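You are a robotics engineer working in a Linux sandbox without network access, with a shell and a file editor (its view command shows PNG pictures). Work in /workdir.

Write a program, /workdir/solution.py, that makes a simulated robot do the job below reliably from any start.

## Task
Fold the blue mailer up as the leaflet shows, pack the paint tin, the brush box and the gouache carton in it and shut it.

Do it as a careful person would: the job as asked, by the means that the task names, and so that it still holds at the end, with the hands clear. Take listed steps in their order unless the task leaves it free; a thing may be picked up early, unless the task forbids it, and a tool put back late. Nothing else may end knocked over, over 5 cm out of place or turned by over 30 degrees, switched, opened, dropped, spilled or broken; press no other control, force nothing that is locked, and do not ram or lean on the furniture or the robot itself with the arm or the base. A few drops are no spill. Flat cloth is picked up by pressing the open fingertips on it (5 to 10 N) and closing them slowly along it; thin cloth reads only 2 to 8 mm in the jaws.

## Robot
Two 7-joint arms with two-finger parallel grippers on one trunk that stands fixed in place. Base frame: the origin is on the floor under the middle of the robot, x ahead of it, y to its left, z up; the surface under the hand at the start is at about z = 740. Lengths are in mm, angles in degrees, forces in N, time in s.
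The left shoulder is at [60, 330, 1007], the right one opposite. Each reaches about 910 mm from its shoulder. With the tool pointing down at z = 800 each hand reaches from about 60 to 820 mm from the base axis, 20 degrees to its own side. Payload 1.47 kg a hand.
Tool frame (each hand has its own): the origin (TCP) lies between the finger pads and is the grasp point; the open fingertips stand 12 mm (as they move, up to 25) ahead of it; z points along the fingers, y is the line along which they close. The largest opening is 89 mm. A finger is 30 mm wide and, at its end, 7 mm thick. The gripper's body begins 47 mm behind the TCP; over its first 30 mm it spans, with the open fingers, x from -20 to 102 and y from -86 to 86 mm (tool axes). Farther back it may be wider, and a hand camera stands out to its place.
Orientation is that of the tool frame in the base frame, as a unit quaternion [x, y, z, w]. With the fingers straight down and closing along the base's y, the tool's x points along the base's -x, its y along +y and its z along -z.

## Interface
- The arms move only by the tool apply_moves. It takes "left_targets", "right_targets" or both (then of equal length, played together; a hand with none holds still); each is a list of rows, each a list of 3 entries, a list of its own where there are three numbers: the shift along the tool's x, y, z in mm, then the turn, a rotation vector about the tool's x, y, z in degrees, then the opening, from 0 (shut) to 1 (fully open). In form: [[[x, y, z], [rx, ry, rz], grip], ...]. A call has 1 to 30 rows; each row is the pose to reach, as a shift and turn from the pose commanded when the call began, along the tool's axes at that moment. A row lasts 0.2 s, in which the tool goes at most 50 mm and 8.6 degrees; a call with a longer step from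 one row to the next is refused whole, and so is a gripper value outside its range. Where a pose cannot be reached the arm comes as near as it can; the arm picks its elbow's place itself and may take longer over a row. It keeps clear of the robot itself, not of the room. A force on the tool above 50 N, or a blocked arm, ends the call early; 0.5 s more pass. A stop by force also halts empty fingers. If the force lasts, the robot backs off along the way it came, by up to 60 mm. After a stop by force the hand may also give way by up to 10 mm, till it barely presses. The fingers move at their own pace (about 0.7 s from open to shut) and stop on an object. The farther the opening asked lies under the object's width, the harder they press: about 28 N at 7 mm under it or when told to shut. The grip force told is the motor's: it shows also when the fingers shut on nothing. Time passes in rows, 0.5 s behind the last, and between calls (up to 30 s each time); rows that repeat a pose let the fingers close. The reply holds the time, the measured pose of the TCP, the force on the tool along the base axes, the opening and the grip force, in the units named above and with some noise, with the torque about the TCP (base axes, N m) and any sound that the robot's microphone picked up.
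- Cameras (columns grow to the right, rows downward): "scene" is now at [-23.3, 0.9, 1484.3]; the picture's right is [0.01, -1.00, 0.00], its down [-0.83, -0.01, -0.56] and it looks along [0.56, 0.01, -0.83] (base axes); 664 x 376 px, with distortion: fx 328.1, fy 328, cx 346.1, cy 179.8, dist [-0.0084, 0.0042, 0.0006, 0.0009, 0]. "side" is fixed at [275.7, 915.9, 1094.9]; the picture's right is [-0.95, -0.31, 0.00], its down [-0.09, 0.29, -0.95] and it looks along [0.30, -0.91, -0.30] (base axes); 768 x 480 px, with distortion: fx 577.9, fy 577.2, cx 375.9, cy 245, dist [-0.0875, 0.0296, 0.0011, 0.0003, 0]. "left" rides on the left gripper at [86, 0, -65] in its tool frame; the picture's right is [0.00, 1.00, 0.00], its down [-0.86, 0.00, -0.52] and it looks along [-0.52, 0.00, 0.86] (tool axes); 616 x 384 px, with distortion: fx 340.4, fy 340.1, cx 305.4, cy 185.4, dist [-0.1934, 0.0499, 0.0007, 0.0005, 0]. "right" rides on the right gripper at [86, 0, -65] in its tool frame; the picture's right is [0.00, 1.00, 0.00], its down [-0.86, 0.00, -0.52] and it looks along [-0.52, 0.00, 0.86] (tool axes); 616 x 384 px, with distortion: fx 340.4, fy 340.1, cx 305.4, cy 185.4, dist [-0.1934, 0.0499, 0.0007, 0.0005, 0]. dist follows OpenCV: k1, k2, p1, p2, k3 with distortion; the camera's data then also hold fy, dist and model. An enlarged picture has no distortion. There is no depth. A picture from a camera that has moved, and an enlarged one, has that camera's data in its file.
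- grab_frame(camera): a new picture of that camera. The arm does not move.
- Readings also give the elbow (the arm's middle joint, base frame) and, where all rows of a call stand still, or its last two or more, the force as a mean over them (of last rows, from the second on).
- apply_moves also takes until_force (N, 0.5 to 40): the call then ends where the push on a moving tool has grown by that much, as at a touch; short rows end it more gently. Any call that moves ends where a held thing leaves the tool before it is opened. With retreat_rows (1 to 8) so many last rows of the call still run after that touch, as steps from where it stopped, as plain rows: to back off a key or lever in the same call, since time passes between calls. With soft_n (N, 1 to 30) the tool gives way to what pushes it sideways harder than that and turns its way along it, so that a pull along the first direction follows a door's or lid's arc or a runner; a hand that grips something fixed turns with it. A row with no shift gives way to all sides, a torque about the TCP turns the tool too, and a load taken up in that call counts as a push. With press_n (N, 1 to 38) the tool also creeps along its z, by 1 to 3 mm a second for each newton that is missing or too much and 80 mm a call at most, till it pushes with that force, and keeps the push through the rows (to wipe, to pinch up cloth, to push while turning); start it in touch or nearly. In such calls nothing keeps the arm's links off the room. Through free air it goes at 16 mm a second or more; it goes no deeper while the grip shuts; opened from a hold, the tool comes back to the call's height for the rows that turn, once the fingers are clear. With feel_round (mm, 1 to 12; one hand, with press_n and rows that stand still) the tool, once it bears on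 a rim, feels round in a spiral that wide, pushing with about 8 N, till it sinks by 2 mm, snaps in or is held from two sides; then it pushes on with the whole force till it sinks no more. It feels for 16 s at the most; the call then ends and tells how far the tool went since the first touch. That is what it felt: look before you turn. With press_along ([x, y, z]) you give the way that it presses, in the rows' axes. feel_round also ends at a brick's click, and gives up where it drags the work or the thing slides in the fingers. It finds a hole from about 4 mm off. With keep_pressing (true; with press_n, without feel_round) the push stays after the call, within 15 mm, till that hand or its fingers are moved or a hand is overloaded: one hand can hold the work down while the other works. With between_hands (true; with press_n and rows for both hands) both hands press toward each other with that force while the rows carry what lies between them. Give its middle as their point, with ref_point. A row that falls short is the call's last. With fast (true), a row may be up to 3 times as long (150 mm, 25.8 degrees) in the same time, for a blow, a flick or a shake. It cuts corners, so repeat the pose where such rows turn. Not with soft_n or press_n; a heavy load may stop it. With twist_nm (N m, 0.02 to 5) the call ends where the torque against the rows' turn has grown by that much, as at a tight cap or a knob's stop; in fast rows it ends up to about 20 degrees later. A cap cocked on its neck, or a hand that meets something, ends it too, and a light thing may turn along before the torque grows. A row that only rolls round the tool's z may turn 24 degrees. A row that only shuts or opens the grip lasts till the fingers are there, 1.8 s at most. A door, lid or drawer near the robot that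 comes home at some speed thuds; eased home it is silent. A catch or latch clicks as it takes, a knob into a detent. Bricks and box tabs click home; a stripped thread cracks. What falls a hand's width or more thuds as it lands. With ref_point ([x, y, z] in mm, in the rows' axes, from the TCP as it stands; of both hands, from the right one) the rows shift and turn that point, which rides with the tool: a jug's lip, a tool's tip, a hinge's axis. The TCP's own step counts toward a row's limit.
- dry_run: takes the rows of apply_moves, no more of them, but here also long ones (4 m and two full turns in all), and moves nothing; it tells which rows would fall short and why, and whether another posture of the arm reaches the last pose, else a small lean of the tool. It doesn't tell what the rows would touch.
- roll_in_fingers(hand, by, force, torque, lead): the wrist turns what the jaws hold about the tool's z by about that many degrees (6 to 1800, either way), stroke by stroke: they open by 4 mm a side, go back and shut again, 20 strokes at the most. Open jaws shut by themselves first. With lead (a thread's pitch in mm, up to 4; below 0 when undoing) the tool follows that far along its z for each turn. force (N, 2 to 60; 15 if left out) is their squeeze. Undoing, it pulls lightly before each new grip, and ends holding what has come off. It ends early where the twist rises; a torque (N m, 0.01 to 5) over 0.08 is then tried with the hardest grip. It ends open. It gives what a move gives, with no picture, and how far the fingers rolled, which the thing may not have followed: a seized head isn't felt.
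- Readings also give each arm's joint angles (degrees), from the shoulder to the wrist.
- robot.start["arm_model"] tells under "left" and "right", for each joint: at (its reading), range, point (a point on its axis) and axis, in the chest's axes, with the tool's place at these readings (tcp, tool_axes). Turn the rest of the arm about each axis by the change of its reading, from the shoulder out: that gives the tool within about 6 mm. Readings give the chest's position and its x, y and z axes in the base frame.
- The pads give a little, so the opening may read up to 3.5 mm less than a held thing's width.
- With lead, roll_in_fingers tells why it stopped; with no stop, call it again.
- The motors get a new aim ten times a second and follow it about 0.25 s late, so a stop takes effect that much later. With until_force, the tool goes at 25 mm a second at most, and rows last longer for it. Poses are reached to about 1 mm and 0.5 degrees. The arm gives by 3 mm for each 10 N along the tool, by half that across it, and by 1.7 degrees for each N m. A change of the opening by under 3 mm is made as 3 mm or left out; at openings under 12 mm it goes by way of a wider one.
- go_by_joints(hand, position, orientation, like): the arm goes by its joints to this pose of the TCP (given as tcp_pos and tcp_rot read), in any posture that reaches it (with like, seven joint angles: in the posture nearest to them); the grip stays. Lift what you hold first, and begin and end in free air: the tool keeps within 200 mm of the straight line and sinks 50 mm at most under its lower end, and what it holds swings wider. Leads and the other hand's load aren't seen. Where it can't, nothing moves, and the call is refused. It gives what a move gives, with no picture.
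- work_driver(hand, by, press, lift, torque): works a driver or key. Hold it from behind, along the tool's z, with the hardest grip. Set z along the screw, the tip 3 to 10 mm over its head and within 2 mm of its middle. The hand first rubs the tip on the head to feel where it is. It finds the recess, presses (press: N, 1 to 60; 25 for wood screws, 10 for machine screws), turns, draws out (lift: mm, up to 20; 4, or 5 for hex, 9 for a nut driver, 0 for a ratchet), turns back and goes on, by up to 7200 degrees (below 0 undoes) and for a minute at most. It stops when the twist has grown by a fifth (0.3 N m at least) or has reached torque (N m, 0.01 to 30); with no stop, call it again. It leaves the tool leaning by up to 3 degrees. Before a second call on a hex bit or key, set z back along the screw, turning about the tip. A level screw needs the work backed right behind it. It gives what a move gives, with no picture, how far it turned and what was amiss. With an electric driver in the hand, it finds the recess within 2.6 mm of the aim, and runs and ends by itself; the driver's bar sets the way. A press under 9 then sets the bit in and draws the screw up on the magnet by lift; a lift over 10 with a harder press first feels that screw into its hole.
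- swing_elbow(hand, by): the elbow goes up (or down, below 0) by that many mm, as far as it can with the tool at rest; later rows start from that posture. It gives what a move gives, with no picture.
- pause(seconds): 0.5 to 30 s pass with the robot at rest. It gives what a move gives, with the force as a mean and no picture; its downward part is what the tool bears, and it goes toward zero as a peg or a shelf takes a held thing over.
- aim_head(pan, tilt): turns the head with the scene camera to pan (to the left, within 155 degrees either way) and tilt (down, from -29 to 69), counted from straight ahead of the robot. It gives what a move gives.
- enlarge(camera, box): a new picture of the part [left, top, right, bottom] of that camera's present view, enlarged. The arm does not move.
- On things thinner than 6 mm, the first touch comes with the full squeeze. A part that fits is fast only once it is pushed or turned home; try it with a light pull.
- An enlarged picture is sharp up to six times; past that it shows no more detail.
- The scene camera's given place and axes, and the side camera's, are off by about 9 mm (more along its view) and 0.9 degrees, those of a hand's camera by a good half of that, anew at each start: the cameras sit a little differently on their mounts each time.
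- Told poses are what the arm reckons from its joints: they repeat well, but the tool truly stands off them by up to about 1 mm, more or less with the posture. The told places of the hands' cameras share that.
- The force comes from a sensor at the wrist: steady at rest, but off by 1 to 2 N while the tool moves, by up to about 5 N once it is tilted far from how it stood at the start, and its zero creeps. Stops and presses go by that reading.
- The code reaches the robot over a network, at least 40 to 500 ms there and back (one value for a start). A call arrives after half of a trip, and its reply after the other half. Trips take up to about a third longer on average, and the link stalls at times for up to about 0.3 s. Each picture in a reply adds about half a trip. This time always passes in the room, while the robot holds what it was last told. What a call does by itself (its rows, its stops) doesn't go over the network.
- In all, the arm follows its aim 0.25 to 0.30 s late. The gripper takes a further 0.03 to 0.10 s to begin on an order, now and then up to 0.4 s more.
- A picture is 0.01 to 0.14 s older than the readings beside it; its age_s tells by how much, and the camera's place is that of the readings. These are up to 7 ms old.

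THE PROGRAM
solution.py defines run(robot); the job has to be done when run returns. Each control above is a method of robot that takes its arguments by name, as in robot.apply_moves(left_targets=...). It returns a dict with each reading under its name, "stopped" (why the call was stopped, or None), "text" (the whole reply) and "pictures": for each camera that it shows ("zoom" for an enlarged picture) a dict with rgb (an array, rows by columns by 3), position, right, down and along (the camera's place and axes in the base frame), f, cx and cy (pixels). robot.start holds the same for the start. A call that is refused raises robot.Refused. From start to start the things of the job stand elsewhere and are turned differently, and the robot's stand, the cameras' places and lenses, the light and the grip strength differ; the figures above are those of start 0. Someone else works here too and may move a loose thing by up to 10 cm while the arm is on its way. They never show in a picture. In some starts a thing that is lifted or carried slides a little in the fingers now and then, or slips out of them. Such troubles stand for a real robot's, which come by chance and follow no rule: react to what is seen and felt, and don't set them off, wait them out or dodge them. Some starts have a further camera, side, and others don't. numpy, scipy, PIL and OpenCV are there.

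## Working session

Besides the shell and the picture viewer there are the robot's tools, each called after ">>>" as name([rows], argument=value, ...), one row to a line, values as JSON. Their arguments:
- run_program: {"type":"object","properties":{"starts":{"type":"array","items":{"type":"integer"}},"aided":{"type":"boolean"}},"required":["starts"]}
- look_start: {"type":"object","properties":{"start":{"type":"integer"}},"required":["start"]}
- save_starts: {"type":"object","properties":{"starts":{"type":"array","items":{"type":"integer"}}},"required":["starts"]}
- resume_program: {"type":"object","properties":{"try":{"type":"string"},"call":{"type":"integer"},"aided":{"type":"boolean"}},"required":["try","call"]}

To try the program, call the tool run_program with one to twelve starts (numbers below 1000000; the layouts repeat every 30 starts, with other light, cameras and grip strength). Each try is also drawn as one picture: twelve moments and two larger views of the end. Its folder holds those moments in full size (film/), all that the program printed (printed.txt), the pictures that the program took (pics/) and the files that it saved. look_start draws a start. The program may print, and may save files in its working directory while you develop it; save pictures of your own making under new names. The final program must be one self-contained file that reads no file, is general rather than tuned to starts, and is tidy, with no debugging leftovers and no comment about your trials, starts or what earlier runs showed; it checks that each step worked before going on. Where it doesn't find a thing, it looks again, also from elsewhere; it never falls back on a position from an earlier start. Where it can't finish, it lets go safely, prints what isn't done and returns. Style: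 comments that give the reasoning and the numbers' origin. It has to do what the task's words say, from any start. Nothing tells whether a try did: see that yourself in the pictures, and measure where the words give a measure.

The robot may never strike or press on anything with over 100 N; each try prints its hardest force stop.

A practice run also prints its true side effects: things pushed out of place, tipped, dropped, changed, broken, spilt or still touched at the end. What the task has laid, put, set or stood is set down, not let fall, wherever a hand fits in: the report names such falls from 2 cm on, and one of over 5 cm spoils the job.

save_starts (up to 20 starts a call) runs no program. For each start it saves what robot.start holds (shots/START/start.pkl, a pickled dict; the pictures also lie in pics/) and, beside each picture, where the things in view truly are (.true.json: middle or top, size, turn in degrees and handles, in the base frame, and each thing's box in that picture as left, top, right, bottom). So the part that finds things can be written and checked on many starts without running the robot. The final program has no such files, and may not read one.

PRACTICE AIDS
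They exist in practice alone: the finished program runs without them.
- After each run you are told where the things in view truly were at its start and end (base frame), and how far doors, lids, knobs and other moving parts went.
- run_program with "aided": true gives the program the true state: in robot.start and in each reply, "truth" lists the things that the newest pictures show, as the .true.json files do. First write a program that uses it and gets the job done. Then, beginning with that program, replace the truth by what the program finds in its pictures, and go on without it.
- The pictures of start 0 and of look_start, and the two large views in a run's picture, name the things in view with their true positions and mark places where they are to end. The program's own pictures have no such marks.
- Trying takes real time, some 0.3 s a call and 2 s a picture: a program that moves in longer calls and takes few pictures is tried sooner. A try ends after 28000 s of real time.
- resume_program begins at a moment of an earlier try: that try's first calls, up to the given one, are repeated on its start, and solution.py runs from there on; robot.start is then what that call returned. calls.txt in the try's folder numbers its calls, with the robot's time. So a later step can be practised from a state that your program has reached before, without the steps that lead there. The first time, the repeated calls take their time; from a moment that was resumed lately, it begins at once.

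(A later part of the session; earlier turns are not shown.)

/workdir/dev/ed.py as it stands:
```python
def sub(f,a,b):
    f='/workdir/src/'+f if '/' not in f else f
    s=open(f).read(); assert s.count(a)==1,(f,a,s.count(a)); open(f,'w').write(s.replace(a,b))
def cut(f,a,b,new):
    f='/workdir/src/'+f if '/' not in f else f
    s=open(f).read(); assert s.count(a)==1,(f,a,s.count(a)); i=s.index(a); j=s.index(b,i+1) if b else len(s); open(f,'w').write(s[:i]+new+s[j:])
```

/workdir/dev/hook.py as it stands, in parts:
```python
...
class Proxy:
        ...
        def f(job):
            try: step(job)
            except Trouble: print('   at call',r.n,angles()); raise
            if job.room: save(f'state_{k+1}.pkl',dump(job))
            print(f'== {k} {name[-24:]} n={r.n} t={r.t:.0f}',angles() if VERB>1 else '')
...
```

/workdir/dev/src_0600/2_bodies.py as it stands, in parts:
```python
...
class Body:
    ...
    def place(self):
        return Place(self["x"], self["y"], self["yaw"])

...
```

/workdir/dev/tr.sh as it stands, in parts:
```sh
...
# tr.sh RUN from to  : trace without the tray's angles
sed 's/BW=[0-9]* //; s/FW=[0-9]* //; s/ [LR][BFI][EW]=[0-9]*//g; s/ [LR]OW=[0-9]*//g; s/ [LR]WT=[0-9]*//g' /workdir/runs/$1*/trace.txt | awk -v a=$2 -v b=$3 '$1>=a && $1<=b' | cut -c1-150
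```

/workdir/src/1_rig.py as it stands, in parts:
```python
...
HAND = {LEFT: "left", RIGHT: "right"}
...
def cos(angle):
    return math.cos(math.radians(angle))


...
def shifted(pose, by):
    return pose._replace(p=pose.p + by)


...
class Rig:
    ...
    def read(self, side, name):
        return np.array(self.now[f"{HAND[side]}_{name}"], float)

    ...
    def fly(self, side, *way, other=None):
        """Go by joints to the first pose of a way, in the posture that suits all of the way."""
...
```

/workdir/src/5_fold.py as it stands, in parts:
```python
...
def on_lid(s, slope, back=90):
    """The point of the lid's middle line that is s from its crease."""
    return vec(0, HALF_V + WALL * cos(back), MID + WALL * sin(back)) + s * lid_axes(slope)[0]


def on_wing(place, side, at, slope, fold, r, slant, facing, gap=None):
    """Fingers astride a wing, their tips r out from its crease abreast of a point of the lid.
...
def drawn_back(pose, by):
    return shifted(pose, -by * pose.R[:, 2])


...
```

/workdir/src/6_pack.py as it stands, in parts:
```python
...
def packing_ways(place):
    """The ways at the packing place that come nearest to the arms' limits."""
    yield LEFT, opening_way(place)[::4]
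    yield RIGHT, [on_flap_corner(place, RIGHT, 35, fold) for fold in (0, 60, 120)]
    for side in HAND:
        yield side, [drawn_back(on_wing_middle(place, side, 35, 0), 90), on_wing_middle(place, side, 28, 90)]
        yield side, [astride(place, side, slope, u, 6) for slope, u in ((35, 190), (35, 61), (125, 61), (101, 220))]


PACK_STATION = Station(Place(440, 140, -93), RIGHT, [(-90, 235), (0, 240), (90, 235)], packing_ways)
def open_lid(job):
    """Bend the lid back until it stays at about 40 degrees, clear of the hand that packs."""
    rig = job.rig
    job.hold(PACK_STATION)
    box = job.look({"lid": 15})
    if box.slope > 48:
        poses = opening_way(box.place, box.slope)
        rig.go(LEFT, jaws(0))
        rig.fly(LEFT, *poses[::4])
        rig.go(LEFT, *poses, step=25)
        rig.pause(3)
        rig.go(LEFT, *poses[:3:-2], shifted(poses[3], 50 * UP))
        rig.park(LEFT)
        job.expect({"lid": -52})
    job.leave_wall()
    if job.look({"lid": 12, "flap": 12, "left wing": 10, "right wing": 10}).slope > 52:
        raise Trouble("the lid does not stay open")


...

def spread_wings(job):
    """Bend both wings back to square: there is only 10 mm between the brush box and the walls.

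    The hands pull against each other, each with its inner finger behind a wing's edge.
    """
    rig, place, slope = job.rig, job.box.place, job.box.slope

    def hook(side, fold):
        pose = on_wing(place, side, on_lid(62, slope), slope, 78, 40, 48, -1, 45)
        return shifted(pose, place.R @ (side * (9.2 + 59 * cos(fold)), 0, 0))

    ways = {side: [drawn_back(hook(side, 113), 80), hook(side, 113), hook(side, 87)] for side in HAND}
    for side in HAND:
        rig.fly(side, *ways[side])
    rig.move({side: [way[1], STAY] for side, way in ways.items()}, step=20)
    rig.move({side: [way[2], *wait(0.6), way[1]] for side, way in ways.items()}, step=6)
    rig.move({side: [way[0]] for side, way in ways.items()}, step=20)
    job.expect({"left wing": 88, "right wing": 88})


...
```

```bash
cd /workdir; export OMP_NUM_THREADS=1; cat > /tmp/e.py <<'E'
exec(open('/workdir/dev/ed.py').read())
cut('6_pack.py','    rig, place, slope = job.rig, job.box.place, job.box.slope\n','    for side in HAND:\n        rig.fly(side, *ways[side])','''    rig = job.rig
    ways = {side: spreading_way(job.box.place, side, job.box.slope) for side in HAND}
''')
sub('6_pack.py','def spread_wings(job):','''def spreading_way(place, side, slope):
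    """Clear of a wing, round it as it stands at 113 degrees, and with it at 87."""
    pose = on_wing(place, side, on_lid(62, slope), slope, 78, 40, 48, -1, 45)
    behind, pulled = (shifted(pose, place.R @ (side * (9.2 + 59 * cos(fold)), 0, 0)) for fold in (113, 87))
    return [drawn_back(behind, 80), behind, pulled]


def spread_wings(job):''')
sub('6_pack.py','''(125, 61), (101, 220))]
''','''(125, 61), (101, 220))]
        yield side, spreading_way(place, side, 99)
''')
E
python3 /tmp/e.py; python3 dev/fake.py 6 | cut -c1-200; dev/mk.sh dev "VERB=0; TRIES=3"
```

```text
  near  -1 2 -7 -10 [428.4 266.  880.   22. ] [379.7 269.7 876.5  25. ] [ 22.1  -1.7 -21.3 143.6  -1.   37.9 159.6]
  near  -1 2 -7 -10 [428.4 266.  880.   22. ] [379.7 269.7 876.5  25. ] [ 22.1  -1.7 -21.3 143.6  -1.   37.9 159.6]
  near  -1 2 -7 -10 [428.7 267.  873.3  22. ] [379.7 269.7 876.5  25. ] [ 22.1  -0.6 -21.4 143.9  -0.4  36.7 159. ]
  near  -1 1 -19 -15 [ 378.8  283.9 1035.8   52. ] [ 347.5  190.  1034.6   46. ] [ 21.9   5.7 -21.  144.8   4.   30.  155.5]
  near  -1 1 -19 -15 [ 378.8  283.9 1035.8   52. ] [ 347.5  190.  1034.6   46. ] [ 21.9   5.7 -21.  144.8   4.   30.  155.5]
  near  -1 1 -19 -15 [ 378.8  283.9 1035.8   52. ] [ 347.5  190.  1034.6   46. ] [ 21.9   5.7 -21.  144.8   4.   30.  155.5]
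  near  -1 1 -19 -15 [ 378.8  283.9 1035.8   52. ] [ 347.5  190.  1034.6   46. ] [ 21.9   5.7 -21.  144.8   4.   30.  155.5]
  near  -1 -2 -7 -10 [417.5 292.5 867.   22. ] [379.7 269.7 876.5  25. ] [ 21.9  -2.8 -22.8 147.7  -1.9  35.  158.7]
6
   t=674 cpu=25
   (450,245,-66) (430,230,-112) (475,300,-112) (440,170,-93)
   park: {jnt: 23, elb: 75, armF: 221, wallF: 0, tab: 205, leaf: 138, boxF: 250}
   ding up the front wall: {jnt: 51, elb: 50, arm: 24, wall: 16, tab: 60, leaf: 183, armF: 73, wallF: 9, boxF: 55}
   lding up the back wall: {jnt: 27, elb: 59, armF: 212, wallF: 10, tab: 30, leaf: 238, boxF: 61, arm: 96, wall: 58}
   lding in the left ears: {jnt: 44, elb: 40, armF: 101, wallF: 615, tab: 49, leaf: 171, boxF: 43, arm: 56, wall: 58}
   ding in the right ears: {jnt: 19, elb: 38, arm: 89, wall: 16, tab: 49, leaf: 201, armF: 93, wallF: 10, boxF: 33}
   ng the right side wall: {jnt: 22, elb: 44, arm: 21, wall: 16, tab: 40, leaf: 264, armF: 56, wallF: 15, boxF: 58}
   ing the left side wall: {jnt: 14, elb: 45, arm: -2, wall: 58, tab: 40, leaf: 240, armF: 64, wallF: 10, boxF: 20}
   opening the lid wide: {jnt: 51, elb: 71, arm: 42, wall: 58, tab: 109, leaf: 59, armF: 42, wallF: 11, boxF: 25}
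   measuring the tray: {jnt: 43, elb: 38, armF: 111, wallF: 11, tab: 205, leaf: 225, boxF: 142}
   packing the paint tin: {jnt: 47, elb: 55, arm: 172, wall: 16, tab: 79, leaf: 248, armF: 172, wallF: 13, boxF: 66}
   packing the brush box: {jnt: 42, elb: 55, arm: 170, wall: 16, tab: 81, leaf: 276, armF: 170, wallF: 13, boxF: 69}
   ing the gouache carton: {jnt: 33, elb: 55, arm: 170, wall: 16, tab: 82, leaf: 279, armF: 170, wallF: 11, boxF: 72}
   olding the lids wings: {jnt: 16, elb: 24, armF: 69, wallF: 16, tab: 26, leaf: 114, boxF: 17, arm: 46, wall: 35}
   shutting the lid: {jnt: 24, elb: 32, arm: 44, wall: 16, tab: 95, leaf: 257, armF: 113, wallF: 11, boxF: 65}
```

>>> run_program(starts=[23,24,6,15,4], aided=true)

```text
start 23: the program ran to its end; ended at 798 s after 364 calls; force stops 0; side effects: none; picture: runs/079_start23/film.png
truly, at the start (base frame, mm): blue mailer middle [345.0, 241.0, 741.0], turned -103.0 degrees; paint tin middle [371.0, -191.0, 757.0], turned 69.0 degrees; blue mailer inside top [349.0, 240.0, 743.0], turned -103.0 degrees; brush box middle [443.0, -220.0, 757.0], turned 69.0 degrees; gouache carton middle [506.0, -244.0, 757.0], turned 69.0 degrees; blue mailer lid middle [531.0, 197.0, 741.0], turned to 0.0 degrees (shut 90.0, open 0.0); blue mailer back wall middle [439.0, 219.0, 741.0], turned to -0.0 degrees (shut 90.0, open 0.0); blue mailer tuck flap middle [619.0, 176.0, 741.0], turned to -0.0 degrees (shut 90.0, open 0.0); blue mailer left lid wing middle [558.0, 312.0, 741.0], turned to 0.0 degrees (shut 90.0, open 0.0); blue mailer right lid wing middle [504.0, 82.0, 741.0], turned to 0.0 degrees (shut 90.0, open 0.0); blue mailer left back ear middle [467.0, 343.0, 741.0], turned to 0.0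 degrees (shut 90.0, open 0.0); blue mailer right back ear middle [408.0, 95.0, 741.0], turned to 0.0 degrees (shut 90.0, open 0.0); blue mailer left outer wall middle [377.0, 376.0, 741.0], turned to 0.0 degrees (shut 90.0, open 0.0); blue mailer right outer wall middle [313.0, 107.0, 741.0], turned to 0.0 degrees (shut 90.0, open 0.0); blue mailer left wall top middle [386.0, 412.0, 741.0], turned to 0.0 degrees (shut 90.0, open 0.0); blue mailer right wall top middle [305.0, 70.0, 741.0], turned to 0.0 degrees (shut 90.0, open 0.0)
truly, at the end (base frame, mm): blue mailer middle [458.0, 142.0, 741.0], turned -93.0 degrees; paint tin middle [458.0, 143.0, 751.0], turned 87.0 degrees; blue mailer inside top [462.0, 142.0, 743.0], turned -93.0 degrees; brush box middle [459.0, 143.0, 767.0], turned 87.0 degrees; gouache carton middle [459.0, 143.0, 783.0], turned 87.0 degrees; goods board middle [436.0, -218.0, 744.0], turned 69.0 degrees; blue mailer left wall top middle [463.0, 242.0, 810.0], turned to 93.6 degrees (shut 90.0, open 0.0); blue mailer left front ear middle [429.0, 243.0, 775.0], turned to 89.5 degrees (shut 90.0, open 0.0); blue mailer left outer wall middle [463.0, 245.0, 776.0], turned to 89.6 degrees (shut 90.0, open 0.0); blue mailer left lid wing middle [463.0, 233.0, 782.0], turned to 90.4 degrees (shut 90.0, open 0.0); blue mailer left inner wall middle [463.0, 238.0, 776.0], turned to 85.8 degrees (shut 90.0, open 0.0); blue mailer left back ear middle [496.0, 240.0, 774.0], turned to 89.6 degrees (shut 90.0, open 0.0); blue mailer lid middle [458.0, 142.0, 808.0], turned to 91.1 degrees (shut 90.0, open 0.0); blue mailer front wall middle [396.0, 145.0, 776.0], turned to 89.3 degrees (shut 90.0, open 0.0); blue mailer right wall top middle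 [453.0, 42.0, 810.0], turned to 91.5 degrees (shut 90.0, open 0.0); blue mailer tuck flap middle [399.0, 145.0, 775.0], turned to 88.5 degrees (shut 90.0, open 0.0)
truly, parts that move: blue mailer lid turns from 90 (shut) to 0 (open) degrees: 0 at the start, -93.9 to 91.1 on the way, 91.1 at the end; blue mailer back wall turns from 90 (shut) to 0 (open) degrees: -0 at the start, -0 to 91.1 on the way, 91.1 at the end; blue mailer tuck flap turns from 90 (shut) to 0 (open) degrees: -0 at the start, -1.2 to 120 on the way, 88.5 at the end; blue mailer left lid wing turns from 90 (shut) to 0 (open) degrees: 0 at the start, -4.2 to 172 on the way, 90.4 at the end; blue mailer right lid wing turns from 90 (shut) to 0 (open) degrees: 0 at the start, -2 to 172 on the way, 89.2 at the end; blue mailer left back ear turns from 90 (shut) to 0 (open) degrees: 0 at the start, -50.6 to 137.1 on the way, 89.6 at the end; blue mailer right back ear turns from 90 (shut) to 0 (open) degrees: 0 at the start, -25.5 to 140.3 on the way, 89.5 at the end; blue mailer left outer wall turns from 90 (shut) to 0 (open) degrees: 0 at the start, -1.3 to 90 on the way, 89.6 at the end
   WALL 2 -14
   at call 45 FW=96
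Trouble in folding up the front wall: a pose was out of reach.
While letting go: a pose was out of reach
The mailer is folded, packed and shut.
BW=91 FW=89 LBE=90 LFE=90 LIW=86 LLW=90 LOW=90 LWT=94 RBE=90 RFE=90 RIW=88 RLW=89 ROW=90 RWT=92 TF=88 lid=91

start 24: the program ran to its end; ended at 396 s after 167 calls; force stops 1, the hardest at 51 N; side effects: none; picture: runs/079_start24/film.png
truly, at the start (base frame, mm): blue mailer middle [391.0, 235.0, 741.0], turned -81.0 degrees; paint tin middle [578.0, -125.0, 757.0], turned -7.0 degrees; blue mailer inside top [395.0, 235.0, 743.0], turned -81.0 degrees; brush box middle [569.0, -202.0, 757.0], turned -7.0 degrees; gouache carton middle [561.0, -268.0, 757.0], turned -7.0 degrees; blue mailer right outer wall middle [412.0, 98.0, 741.0], turned to 0.0 degrees (shut 90.0, open 0.0); blue mailer right back ear middle [504.0, 123.0, 741.0], turned to 0.0 degrees (shut 90.0, open 0.0); blue mailer back wall middle [487.0, 249.0, 741.0], turned to -0.0 degrees (shut 90.0, open 0.0); blue mailer right wall top middle [418.0, 61.0, 741.0], turned to 0.0 degrees (shut 90.0, open 0.0); blue mailer right front ear middle [317.0, 94.0, 741.0], turned to -0.0 degrees (shut 90.0, open 0.0); blue mailer right inner wall middle [424.0, 24.0, 741.0], turned to 0.0 degrees (shut 90.0, open 0.0); blue mailer front wall middle [297.0, 220.0, 741.0], turned to 0.0 degrees (shut 90.0, open 0.0); blue mailer right lid wing middle [598.0, 147.0, 741.0], turned to 0.0 degrees (shut 90.0, open 0.0); blue mailer lid middle [580.0, 263.0, 741.0], turned to -0.0 degrees (shut 90.0, open 0.0); blue mailer left back ear middle [466.0, 375.0, 741.0], turned to 0.0 degrees (shut 90.0, open 0.0); blue mailer left outer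 wall middle [371.0, 371.0, 741.0], turned to 0.0 degrees (shut 90.0, open 0.0)
truly, at the end (base frame, mm): blue mailer middle [453.0, 272.0, 741.0], turned -115.0 degrees; paint tin middle [578.0, -125.0, 757.0], turned -7.0 degrees; blue mailer inside top [457.0, 270.0, 743.0], turned -115.0 degrees; brush box middle [569.0, -202.0, 757.0], turned -7.0 degrees; gouache carton middle [561.0, -268.0, 757.0], turned -7.0 degrees; blue mailer left front ear middle [465.0, 389.0, 776.0], turned to 64.6 degrees (shut 90.0, open 0.0); blue mailer left lid wing middle [575.0, 346.0, 868.0], turned to -1.1 degrees (shut 90.0, open 0.0); blue mailer front wall middle [395.0, 298.0, 776.0], turned to 86.8 degrees (shut 90.0, open 0.0); blue mailer left back ear middle [529.0, 353.0, 775.0], turned to 78.6 degrees (shut 90.0, open 0.0); blue mailer left wall top middle [526.0, 432.0, 742.0], turned to 0.7 degrees (shut 90.0, open 0.0); blue mailer left inner wall middle [542.0, 466.0, 743.0], turned to 0.8 degrees (shut 90.0, open 0.0); blue mailer tuck flap middle [548.0, 228.0, 956.0], turned to 0.3 degrees (shut 90.0, open 0.0); blue mailer left outer wall middle [510.0, 397.0, 742.0], turned to 0.4 degrees (shut 90.0, open 0.0); blue mailer lid middle [526.0, 239.0, 868.0], turned to -14.4 degrees (shut 90.0, open 0.0); goods board middle [570.0, -194.0, 744.0], turned -7.0 degrees; blue mailer back wall middle [510.0, 246.0, 776.0], turned to 88.5 degrees (shut 90.0, open 0.0)
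truly, parts that move: blue mailer right outer wall turns from 90 (shut) to 0 (open) degrees: 0 at the start, 0 to 90.5 on the way, 89.6 at the end; blue mailer right back ear turns from 90 (shut) to 0 (open) degrees: 0 at the start, -17.5 to 136 on the way, 89.5 at the end; blue mailer back wall turns from 90 (shut) to 0 (open) degrees: -0 at the start, -0 to 102 on the way, 88.5 at the end; blue mailer right wall top turns from 90 (shut) to 0 (open) degrees: 0 at the start, -0.2 to 91.6 on the way, 86.6 at the end; blue mailer right front ear turns from 90 (shut) to 0 (open) degrees: -0 at the start, -0.1 to 142.6 on the way, 89.5 at the end; blue mailer right inner wall turns from 90 (shut) to 0 (open) degrees: 0 at the start, 0 to 119.2 on the way, 92.8 at the end; blue mailer front wall turns from 90 (shut) to 0 (open) degrees: 0 at the start, 0 to 100.6 on the way, 86.8 at the end; blue mailer right lid wing turns from 90 (shut) to 0 (open) degrees: 0 at the start, 0 to 0.1 on the way, 0 at the end
   WALL 2 -15
   at call 47 FW=55
Trouble in folding up the front wall: a pose was out of reach.
While letting go: a pose was out of reach
   STOP 154 stopped in row 4 (left hand): the force on the tool passed its limit at 51 N (the readings are from after the stop); the commanded
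   at call 154 BW=88 FW=89 LBE=79 LFE=62 LOW=8 LWT=4 RBE=90 RFE=90 RIW=93 ROW=90 RWT=87 lid=-13
Trouble in locking the right side wall: stopped in row 4 (left hand): the force on the tool passed its limit at 51 N (the readings are from after the stop); the commanded pose is now the measured one.
   at call 164 BW=88 FW=87 LBE=79 LFE=65 RBE=90 RFE=90 RIW=93 ROW=90 RWT=87 lid=-14
Trouble in locking the right side wall: the mailer does not look as it should.
   at call 167 BW=88 FW=87 LBE=79 LFE=65 RBE=90 RFE=90 RIW=93 ROW=90 RWT=87 lid=-14
Trouble in locking the right side wall: the mailer does not look as it should.
Not done: locking the right side wall, locking the left side wall, opening the lid wide, measuring the tray, packing the paint tin, packing the brush box, packing the gouache carton, folding the tuck flap, folding the lid's wings, shutting the lid.
BW=88 FW=87 LBE=79 LFE=65 RBE=90 RFE=90 RIW=93 ROW=90 RWT=87 lid=-14

start 6: the program ran to its end; ended at 421 s after 207 calls; force stops 1, the hardest at 73 N; side effects: none; picture: runs/079_start6/film.png
truly, at the start (base frame, mm): blue mailer middle [481.0, 225.0, 741.0], turned -81.0 degrees; paint tin middle [537.0, -127.0, 757.0], turned -58.0 degrees; blue mailer inside top [485.0, 226.0, 743.0], turned -81.0 degrees; brush box middle [471.0, -168.0, 757.0], turned -58.0 degrees; gouache carton middle [414.0, -204.0, 757.0], turned -58.0 degrees; goods board middle [477.0, -164.0, 744.0], turned -58.0 degrees; blue mailer front wall middle [386.0, 210.0, 741.0], turned to 0.0 degrees (shut 90.0, open 0.0); blue mailer left front ear middle [368.0, 337.0, 741.0], turned to -0.0 degrees (shut 90.0, open 0.0); blue mailer left outer wall middle [460.0, 361.0, 741.0], turned to 0.0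 degrees (shut 90.0, open 0.0); blue mailer right front ear middle [407.0, 85.0, 741.0], turned to -0.0 degrees (shut 90.0, open 0.0); blue mailer left wall top middle [454.0, 399.0, 741.0], turned to 0.0 degrees (shut 90.0, open 0.0); blue mailer back wall middle [576.0, 240.0, 741.0], turned to -0.0 degrees (shut 90.0, open 0.0); blue mailer right outer wall middle [502.0, 89.0, 741.0], turned to 0.0 degrees (shut 90.0, open 0.0); blue mailer right inner wall middle [513.0, 14.0, 741.0], turned to 0.0 degrees (shut 90.0, open 0.0); blue mailer left back ear middle [555.0, 365.0, 741.0], turned to 0.0 degrees (shut 90.0, open 0.0); blue mailer left inner wall middle [448.0, 436.0, 741.0], turned to 0.0 degrees (shut 90.0, open 0.0)
truly, at the end (base frame, mm): blue mailer middle [464.0, 305.0, 741.0], turned -112.0 degrees; paint tin middle [537.0, -127.0, 757.0], turned -58.0 degrees; blue mailer inside top [468.0, 303.0, 743.0], turned -112.0 degrees; brush box middle [471.0, -168.0, 757.0], turned -58.0 degrees; gouache carton middle [414.0, -204.0, 757.0], turned -58.0 degrees; blue mailer left front ear middle [471.0, 422.0, 776.0], turned to 64.5 degrees (shut 90.0, open 0.0); blue mailer left lid wing middle [586.0, 383.0, 867.0], turned to -1.2 degrees (shut 90.0, open 0.0); blue mailer front wall middle [406.0, 328.0, 776.0], turned to 88.1 degrees (shut 90.0, open 0.0); blue mailer tuck flap middle [570.0, 262.0, 952.0], turned to 0.1 degrees (shut 90.0, open 0.0); blue mailer left back ear middle [535.0, 388.0, 775.0], turned to 81.0 degrees (shut 90.0, open 0.0); blue mailer lid middle [541.0, 274.0, 867.0], turned to -19.2 degrees (shut 90.0, open 0.0); blue mailer left outer wall middle [516.0, 433.0, 742.0], turned to 0.1 degrees (shut 90.0, open 0.0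); blue mailer left wall top middle [530.0, 468.0, 742.0], turned to 0.5 degrees (shut 90.0, open 0.0); blue mailer left inner wall middle [544.0, 502.0, 742.0], turned to 0.6 degrees (shut 90.0, open 0.0); goods board middle [477.0, -164.0, 744.0], turned -58.0 degrees; blue mailer back wall middle [522.0, 282.0, 776.0], turned to 89.2 degrees (shut 90.0, open 0.0)
truly, parts that move: blue mailer front wall turns from 90 (shut) to 0 (open) degrees: 0 at the start, 0 to 104 on the way, 88.1 at the end; blue mailer left front ear turns from 90 (shut) to 0 (open) degrees: -0 at the start, -0 to 138.5 on the way, 64.5 at the end; blue mailer left outer wall turns from 90 (shut) to 0 (open) degrees: 0 at the start, 0 to 8.2 on the way, 0.1 at the end; blue mailer right front ear turns from 90 (shut) to 0 (open) degrees: -0 at the start, -0.1 to 136.8 on the way, 89.5 at the end; blue mailer left wall top turns from 90 (shut) to 0 (open) degrees: 0 at the start, 0 to 4 on the way, 0.5 at the end; blue mailer back wall turns from 90 (shut) to 0 (open) degrees: -0 at the start, -0 to 94.2 on the way, 89.2 at the end; blue mailer right outer wall turns from 90 (shut) to 0 (open) degrees: 0 at the start, 0 to 90.4 on the way, 89.6 at the end; blue mailer right inner wall turns from 90 (shut) to 0 (open) degrees: 0 at the start, 0 to 117 on the way, 92.2 at the end
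   WALL 2 -15
   at call 44 
Trouble in folding up the front wall: the front wall stands at 0 degrees only.
   STOP 170 stopped (left hand): the force on the tool passed its limit at 73 N (the readings are from after the stop); the commanded pose is 
   at call 170 BW=88 FW=89 LBE=81 LFE=45 LOW=4 LWT=3 RBE=90 RFE=90 RIW=92 ROW=90 RWT=88 lid=-18
Trouble in locking the right side wall: stopped (left hand): the force on the tool passed its limit at 73 N (the readings are from after the stop); the commanded pose is now the measured one.
   at call 189 BW=89 FW=88 LBE=81 LFE=64 RBE=90 RFE=90 RIW=92 ROW=90 RWT=88 lid=-17
Trouble in locking the right side wall: the mailer does not look as it should.
   at call 203 BW=89 FW=88 LBE=81 LFE=64 RBE=90 RFE=90 RIW=92 ROW=90 RWT=88 lid=-17
Trouble in locking the right side wall: the mailer does not look as it should.
Not done: locking the right side wall, locking the left side wall, opening the lid wide, measuring the tray, packing the paint tin, packing the brush box, packing the gouache carton, folding the tuck flap, folding the lid's wings, shutting the lid.
BW=89 FW=88 LBE=81 LFE=64 RBE=90 RFE=90 RIW=92 ROW=90 RWT=87 lid=-19

start 15: the program ran to its end; ended at 893 s after 423 calls; force stops 0; side effects: none; picture: runs/079_start15/film.png
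truly, at the start (base frame, mm): blue mailer middle [387.0, 173.0, 741.0], turned -83.0 degrees; paint tin middle [403.0, -252.0, 757.0], turned 25.0 degrees; blue mailer inside top [391.0, 174.0, 743.0], turned -83.0 degrees; brush box middle [436.0, -323.0, 757.0], turned 25.0 degrees; gouache carton middle [465.0, -383.0, 757.0], turned 25.0 degrees; blue mailer right outer wall middle [404.0, 36.0, 741.0], turned to 0.0 degrees (shut 90.0, open 0.0); blue mailer right wall top middle [409.0, -1.0, 741.0], turned to 0.0 degrees (shut 90.0, open 0.0); goods board middle [433.0, -315.0, 744.0], turned 25.0 degrees; blue mailer right front ear middle [309.0, 35.0, 741.0], turned to -0.0 degrees (shut 90.0, open 0.0); blue mailer right back ear middle [497.0, 58.0, 741.0], turned to 0.0 degrees (shut 90.0, open 0.0); blue mailer right inner wall middle [413.0, -38.0, 741.0], turned to 0.0 degrees (shut 90.0, open 0.0); blue mailer front wall middle [292.0, 162.0, 741.0], turned to 0.0 degrees (shut 90.0, open 0.0); blue mailer back wall middle [483.0, 185.0, 741.0], turned to -0.0 degrees (shut 90.0, open 0.0); blue mailer right lid wing middle [591.0, 80.0, 741.0], turned to 0.0 degrees (shut 90.0, open 0.0); blue mailer lid middle [576.0, 197.0, 741.0], turned to -0.0 degrees (shut 90.0, open 0.0); blue mailer left outer wall middle [370.0, 310.0, 741.0], turned to 0.0 degrees (shut 90.0, open 0.0)
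truly, at the end (base frame, mm): blue mailer middle [461.0, 141.0, 741.0], turned -94.0 degrees; paint tin middle [461.0, 140.0, 751.0], turned 85.0 degrees; blue mailer inside top [465.0, 141.0, 743.0], turned -94.0 degrees; brush box middle [461.0, 142.0, 767.0], turned 85.0 degrees; gouache carton middle [460.0, 141.0, 783.0], turned 85.0 degrees; goods board middle [433.0, -315.0, 744.0], turned 25.0 degrees; blue mailer left wall top middle [469.0, 241.0, 810.0], turned to 93.5 degrees (shut 90.0, open 0.0); blue mailer left front ear middle [434.0, 243.0, 775.0], turned to 89.5 degrees (shut 90.0, open 0.0); blue mailer left outer wall middle [469.0, 244.0, 776.0], turned to 89.6 degrees (shut 90.0, open 0.0); blue mailer left lid wing middle [469.0, 232.0, 783.0], turned to 92.1 degrees (shut 90.0, open 0.0); blue mailer left inner wall middle [468.0, 237.0, 776.0], turned to 85.9 degrees (shut 90.0, open 0.0); blue mailer left back ear middle [502.0, 238.0, 774.0], turned to 89.6 degrees (shut 90.0, open 0.0); blue mailer lid middle [462.0, 141.0, 808.0], turned to 91.0 degrees (shut 90.0, open 0.0); blue mailer front wall middle [400.0, 145.0, 776.0], turned to 89.3 degrees (shut 90.0, open 0.0); blue mailer right wall top middle [454.0, 41.0, 810.0], turned to 90.5 degrees (shut 90.0, open 0.0); blue mailer tuck flap middle [403.0, 145.0, 775.0], turned to 88.7 degrees (shut 90.0, open 0.0)
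truly, parts that move: blue mailer right outer wall turns from 90 (shut) to 0 (open) degrees: 0 at the start, 0 to 90.4 on the way, 89.6 at the end; blue mailer right wall top turns from 90 (shut) to 0 (open) degrees: 0 at the start, -0.2 to 91.4 on the way, 90.5 at the end; blue mailer right front ear turns from 90 (shut) to 0 (open) degrees: -0 at the start, -0.3 to 138.6 on the way, 89.5 at the end; blue mailer right back ear turns from 90 (shut) to 0 (open) degrees: 0 at the start, -30.7 to 140.1 on the way, 89.5 at the end; blue mailer right inner wall turns from 90 (shut) to 0 (open) degrees: 0 at the start, -0.1 to 111.1 on the way, 88.9 at the end; blue mailer front wall turns from 90 (shut) to 0 (open) degrees: 0 at the start, 0 to 104.4 on the way, 89.3 at the end; blue mailer back wall turns from 90 (shut) to 0 (open) degrees: -0 at the start, -0 to 101 on the way, 91.1 at the end; blue mailer right lid wing turns from 90 (shut) to 0 (open) degrees: 0 at the start, -1.9 to 172 on the way, 89.2 at the end
   WALL 2 -117
   at call 170 BW=83 FW=87 LBE=80 LFE=81 RBE=82 RFE=81 lid=-20
Trouble in locking the right side wall: the tabs did not click home.
The mailer is folded, packed and shut.
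BW=91 FW=89 LBE=90 LFE=90 LIW=86 LLW=92 LOW=90 LWT=94 RBE=90 RFE=90 RIW=89 RLW=89 ROW=90 RWT=90 TF=89 lid=91

start 4: the program ran to its end; ended at 132 s after 66 calls; force stops 0; side effects: none; picture: runs/079_start4/film.png
truly, at the start (base frame, mm): blue mailer middle [595.0, 258.0, 741.0], turned -88.0 degrees; paint tin middle [517.0, -137.0, 757.0], turned 2.0 degrees; blue mailer inside top [599.0, 258.0, 743.0], turned -88.0 degrees; brush box middle [520.0, -215.0, 757.0], turned 2.0 degrees; gouache carton middle [523.0, -282.0, 757.0], turned 2.0 degrees; blue mailer front wall middle [499.0, 255.0, 741.0], turned to 0.0 degrees (shut 90.0, open 0.0); blue mailer right front ear middle [505.0, 127.0, 741.0], turned to -0.0 degrees (shut 90.0, open 0.0); goods board middle [520.0, -207.0, 744.0], turned 2.0 degrees; blue mailer right outer wall middle [600.0, 120.0, 741.0], turned to 0.0 degrees (shut 90.0, open 0.0); blue mailer right wall top middle [601.0, 82.0, 741.0], turned to 0.0 degrees (shut 90.0, open 0.0); blue mailer left front ear middle [496.0, 382.0, 741.0], turned to -0.0 degrees (shut 90.0, open 0.0); blue mailer right inner wall middle [602.0, 45.0, 741.0], turned to 0.0 degrees (shut 90.0, open 0.0); blue mailer left outer wall middle [591.0, 396.0, 741.0], turned to 0.0 degrees (shut 90.0, open 0.0); blue mailer right back ear middle [694.0, 133.0, 741.0], turned to 0.0 degrees (shut 90.0, open 0.0); blue mailer back wall middle [691.0, 261.0, 741.0], turned to -0.0 degrees (shut 90.0, open 0.0); blue mailer left wall top middle [590.0, 434.0, 741.0], turned to 0.0 degrees (shut 90.0, open 0.0)
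truly, at the end (base frame, mm): blue mailer middle [592.0, 258.0, 741.0], turned -88.0 degrees; paint tin middle [517.0, -137.0, 757.0], turned 2.0 degrees; blue mailer inside top [596.0, 258.0, 743.0], turned -88.0 degrees; brush box middle [520.0, -215.0, 757.0], turned 2.0 degrees; gouache carton middle [523.0, -282.0, 757.0], turned 2.0 degrees; blue mailer left front ear middle [509.0, 383.0, 769.0], turned to -0.0 degrees (shut 90.0, open 0.0); goods board middle [520.0, -207.0, 744.0], turned 2.0 degrees; blue mailer left inner wall middle [586.0, 471.0, 742.0], turned to -0.0 degrees (shut 90.0, open 0.0); blue mailer left wall top middle [587.0, 434.0, 742.0], turned to -0.0 degrees (shut 90.0, open 0.0); blue mailer left outer wall middle [588.0, 396.0, 742.0], turned to 0.1 degrees (shut 90.0, open 0.0); blue mailer front wall middle [512.0, 256.0, 770.0], turned to 56.5 degrees (shut 90.0, open 0.0); blue mailer left back ear middle [683.0, 388.0, 742.0], turned to 0.0 degrees (shut 90.0, open 0.0)
truly, parts that move: blue mailer front wall turns from 90 (shut) to 0 (open) degrees: 0 at the start, 0 to 103.1 on the way, 56.5 at the end; blue mailer right front ear turns from 90 (shut) to 0 (open) degrees: -0 at the start, -0 to -0 on the way, 0 at the end; blue mailer right outer wall turns from 90 (shut) to 0 (open) degrees: 0 at the start, 0 to 0.1 on the way, 0 at the end; blue mailer right wall top turns from 90 (shut) to 0 (open) degrees: 0 at the start, 0 to 0 on the way, -0 at the end; blue mailer left front ear turns from 90 (shut) to 0 (open) degrees: -0 at the start, -0 to -0 on the way, -0 at the end; blue mailer right inner wall turns from 90 (shut) to 0 (open) degrees: 0 at the start, 0 to 0 on the way, -0 at the end; blue mailer left outer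 wall turns from 90 (shut) to 0 (open) degrees: 0 at the start, 0 to 0.1 on the way, 0.1 at the end; blue mailer right back ear turns from 90 (shut) to 0 (open) degrees: 0 at the start, 0 to 0 on the way, 0 at the end
   WALL 2 -17
   at call 49 FW=56
Trouble in folding up the back wall: the mailer is 6 mm and 0 degrees off its place.
   at call 56 FW=56
Trouble in folding up the back wall: the mailer is 6 mm and 0 degrees off its place.
   at call 63 FW=56
Trouble in folding up the back wall: the mailer is 5 mm and 0 degrees off its place.
Not done: folding up the back wall, folding in the left ears, folding in the right ears, locking the right side wall, locking the left side wall, opening the lid wide, measuring the tray, packing the paint tin, packing the brush box, packing the gouache carton, folding the tuck flap, folding the lid's wings, shutting the lid.
FW=56
```

```bash
cd /workdir; cat > dev/f.sh <<'E'
#!/bin/bash
# f.sh RUN from to [sed-extra]
awk -v a=$2 -v b=$3 '$1>=a && $1<=b' /workdir/runs/$1/trace.txt | sed "s/ lid=[-0-9]*//; s/ [LR]LW=[-0-9]*//g; $4" | cut -c1-160
E
chmod +x dev/f.sh; echo 24; dev/f.sh 079_start24 138 156 's/BW=[0-9]* //; s/FW=[0-9]* //'; sed -n '/== 4/,$p' runs/079_start24/log.txt | uniq | cut -c1-150 | head -20; echo 6;  dev/f.sh 079_start6 160 171 's/BW=[0-9]* //; s/FW=[0-9]* //'
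```

```text
24
138 apply 345s |l -66,-63,47 F1,-1,0 g3 |r 98,-25,22 F-1,1,-0 g18 | LBE=79 LFE=81 RBE=90 RFE=90 RIW=111 ROW=90 RWT=60 @2,-3,2 -1 t1
139 apply 347s |l -66,-63,47 F2,-1,0 g3 |r 98,-35,19 F-2,1,-1 g18 | LBE=79 LFE=81 RBE=90 RFE=90 RIW=113 ROW=90 RWT=59 @2,-3,3 -1 t1
140 apply 350s |l -68,-63,48 F-3,-2,1 g3 |r 100,-34,18 F2,2,-0 g10 | LBE=79 LFE=81 RBE=90 RFE=90 RIW=119 ROW=90 RWT=60 @-0,-3,3 -1 t1
141 apply 352s |l -68,-63,47 F-4,-2,-1 g3 |r 99,-34,16 F5,1,5 g10 | LBE=79 LFE=81 RBE=90 RFE=90 RIW=119 ROW=90 RWT=61 @-0,-2,3 -1 t1
142 apply 353s |l -69,-63,47 F-4,-1,-1 g3 |r 99,-34,14 F6,1,8 g10 | LBE=79 LFE=81 RBE=90 RFE=90 RIW=118 ROW=90 RWT=61 @-0,-2,3 -1 t1
143 apply 355s |l -69,-63,47 F-5,-1,-1 g3 |r 99,-34,14 F9,0,14 g10 | LBE=79 LFE=81 RBE=90 RFE=90 RIW=115 ROW=90 RWT=64 @-1,-2,3 -1 t1
144 apply 356s |l -69,-63,47 F-5,-1,-2 g3 |r 98,-34,13 F12,-0,18 g10 | LBE=79 LFE=81 RBE=90 RFE=90 RIW=112 ROW=90 RWT=67 @-1,-2,3 -1 t1
145 apply 358s |l -69,-63,48 F-2,-0,0 g3 |r 98,-33,14 F2,0,1 g10 | LBE=79 LFE=81 RBE=90 RFE=90 RIW=112 ROW=90 RWT=68 @-1,-2,3 -1 t1
146 apply 361s |l -70,-64,48 F-2,-1,0 g3 |r 97,-33,13 F2,0,1 g10 | LBE=79 LFE=81 RBE=90 RFE=90 RIW=109 ROW=90 RWT=71 @-3,-2,3 -1 t1
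147 apply 364s |l -71,-63,48 F-2,-0,0 g3 |r 96,-33,12 F2,1,1 g10 | LBE=79 LFE=81 RBE=90 RFE=90 RIW=104 ROW=90 RWT=76 @-4,-2,3 -1 t1
148 apply 367s |l -72,-63,49 F-3,-1,1 g3 |r 95,-33,11 F9,0,22 g10 | LBE=79 LFE=81 RBE=90 RFE=90 RIW=99 ROW=90 RWT=80 @-5,-2,4 -1 t1
149 apply 368s |l -72,-63,49 F-1,-1,-0 g3 |r 95,-33,12 F2,1,1 g10 | LBE=79 LFE=81 RBE=90 RFE=90 RIW=99 ROW=90 RWT=81 @-5,-2,4 -1 t1
150 apply 370s |l -70,-64,49 F3,-1,1 g3 |r 98,-35,14 F-4,0,-2 g10 | LBE=79 LFE=81 RBE=90 RFE=90 RIW=99 ROW=90 RWT=81 @-2,-4,3 -1 t1
151 apply 372s |l -72,-63,49 F1,-0,0 g3 |r 98,-35,14 F-2,-0,-2 g16 | LBE=79 LFE=81 RBE=90 RFE=90 RIW=100 ROW=90 RWT=80 @-4,-2,4 -1 t1
152 apply 374s |l -73,-64,48 F-4,1,-4 g3 |r 92,-33,10 F15,-3,31 g16 | LBE=79 LFE=81 RBE=90 RFE=90 RIW=89 ROW=90 RWT=92 @-6,-2,3 -0 t1
153 apply 376s |l -71,-63,48 F2,-1,-2 g3 |r 103,-36,6 F-2,0,2 g27 | LBE=79 LFE=81 RBE=90 RFE=90 RIW=88 ROW=90 RWT=91 @-3,-3,3 -1 t1
154 apply 378s |l -49,-61,54 F6,-3,4 g3 |r 136,-47,112 F-6,2,-4 g28 | LBE=79 LFE=62 LOW=8 LWT=4 RBE=90 RFE=90 RIW=93 ROW=90 RWT=87 @49,-7,34 -5 t14
155 apply 379s |l -49,-61,54 F6,-3,4 g3 |r 136,-47,112 F-6,2,-4 g28 | LBE=79 LFE=62 LOW=8 LWT=4 RBE=90 RFE=90 RIW=93 ROW=90 RWT=87 @49,-8,34 -5 t14
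156 apply 381s |l -51,-61,54 F0,0,3 g3 |r 136,-47,222 F-0,0,-1 g26 | LBE=79 LFE=62 LIW=2 LOW=8 LWT=4 RFE=90 ROW=90 RWT=87 @46,-5,35 -4 t14
== 4 olding in the right ears n=126 t=316 
   fit 127 s0.95 c789 (477,300,-112) e(1,-0,0)t1 RBE=57/79 ROW=-3/0? RWT=4/-0? RIW=1/0?
   STOP 138 stopped in row 3 (right hand): the held thing left the tool; the commanded pose is now the measured one
   STOP 145 stopped in row 3 (right hand): the held thing left the tool; the commanded pose is now the measured one
   STOP 146 stopped in row 9 (right hand): the held thing left the tool; the commanded pose is now the measured one
   STOP 147 stopped in row 9 (right hand): the held thing left the tool; the commanded pose is now the measured one
   NOTE 148 heard: click, click
   STOP 149 stopped in row 1 (right hand): the held thing left the tool; the commanded pose is now the measured one
   STOP 154 stopped in row 4 (left hand): the force on the tool passed its limit at 51 N (the readings are from after the stop); the commanded
   at call 154 BW=88 FW=89 LBE=79 LFE=62 LOW=8 LWT=4 RBE=90 RFE=90 RIW=93 ROW=90 RWT=87 lid=-13
Trouble in locking the right side wall: stopped in row 4 (left hand): the force on the tool passed its limit at 51 N (the readings are from after the 
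   fit 162 s0.19 c477 (472,294,-113) e(19,22,2) front=61/87 back=81/88 LFE=80/65
   fit 162 s0.36 c515 (464,285,-114) e(11,13,1) front=65/87 LFE=80/65 LOW=-6/0
   fit 164 s0.56 c503 (453,272,-114) e(-0,-0,1) front=58/87 LFE=80/65
   fit 164 s0.57 c502 (453,272,-114) e(-0,-0,1) front=58/87 LFE=80/65
   at call 164 BW=88 FW=87 LBE=79 LFE=65 RBE=90 RFE=90 RIW=93 ROW=90 RWT=87 lid=-14
Trouble in locking the right side wall: the mailer does not look as it should.
   fit 165 s0.18 c472 (475,294,-112) e(22,22,3) front=60/87 back=81/88 LFE=80/65
   fit 165 s0.35 c513 (466,286,-114) e(13,14,1) front=65/87 LFE=80/65 LOW=-6/0
   fit 167 s0.57 c501 (452,272,-114) e(-1,0,1) front=58/87 LFE=80/65
6
160 apply 349s |l -67,-66,47 F-2,1,-4 g3 |r 97,-35,14 F7,-1,15 g9 | LBE=82 LFE=80 RBE=90 RFE=90 RIW=113 ROW=90 RWT=67 @-2,-4,4 0 t1
161 apply 350s |l -68,-66,47 F-3,1,-3 g3 |r 97,-35,13 F8,-2,20 g9 | LBE=82 LFE=80 RBE=90 RFE=90 RIW=110 ROW=90 RWT=70 @-3,-4,4 0 t1
162 apply 351s |l -68,-66,47 F-3,1,-3 g3 |r 96,-34,12 F11,-2,25 g10 | LBE=82 LFE=80 RBE=90 RFE=90 RIW=105 ROW=90 RWT=74 @-3,-4,4 0 t1
163 apply 352s |l -68,-66,48 F-4,1,-4 g3 |r 96,-34,12 F16,-3,30 g10 | LBE=82 LFE=80 RBE=90 RFE=90 RIW=100 ROW=90 RWT=80 @-4,-4,4 0 t1
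164 apply 354s |l -68,-66,48 F-0,0,-0 g3 |r 96,-34,12 F2,-0,3 g10 | LBE=82 LFE=80 RBE=90 RFE=90 RIW=99 ROW=90 RWT=81 @-4,-4,4 0 t1
165 apply 356s |l -67,-66,48 F3,1,1 g3 |r 98,-35,14 F-2,-0,-0 g10 | LBE=82 LFE=80 RBE=90 RFE=90 RIW=99 ROW=90 RWT=81 @-2,-4,4 0 t1
166 apply 357s |l -68,-66,48 F1,0,0 g3 |r 98,-35,14 F0,-0,1 g16 | LBE=82 LFE=80 RBE=90 RFE=90 RIW=99 ROW=90 RWT=80 @-3,-4,4 0 t1
167 apply 359s |l -69,-66,47 F-3,1,-4 g3 |r 93,-33,10 F13,-3,31 g16 | LBE=82 LFE=80 RBE=90 RFE=90 RIW=88 ROW=90 RWT=92 @-5,-4,4 0 t1
168 apply 361s |l -67,-66,48 F3,-1,-2 g3 |r 103,-36,6 F-1,1,3 g28 | LBE=82 LFE=80 RBE=90 RFE=90 RIW=88 ROW=90 RWT=91 @-1,-5,4 -1 t1
169 apply 362s |l -49,-64,52 F41,-4,18 g4 |r 138,-50,114 F-41,5,-17 g34 | LBE=81 LFE=69 LOW=8 LWT=4 RBE=90 RFE=90 RIW=91 ROW=90 RWT=88 @48,-11,34 -5 t14
170 go_by 364s |l -43,-60,56 F4,0,2 g3 |r 144,-44,118 F0,0,1 g28 | LBE=81 LFE=45 LOW=4 LWT=3 RBE=90 RFE=90 RIW=92 ROW=90 RWT=88 @52,-4,34 -4 t11
171 apply 365s |l -46,-63,53 F1,-0,-0 g3 |r 142,-46,117 F0,0,0 g27 | LBE=81 LFE=50 LOW=5 LWT=3 RBE=90 RFE=90 RIW=92 ROW=90 RWT=88 @49,-6,29 -3 t11
```

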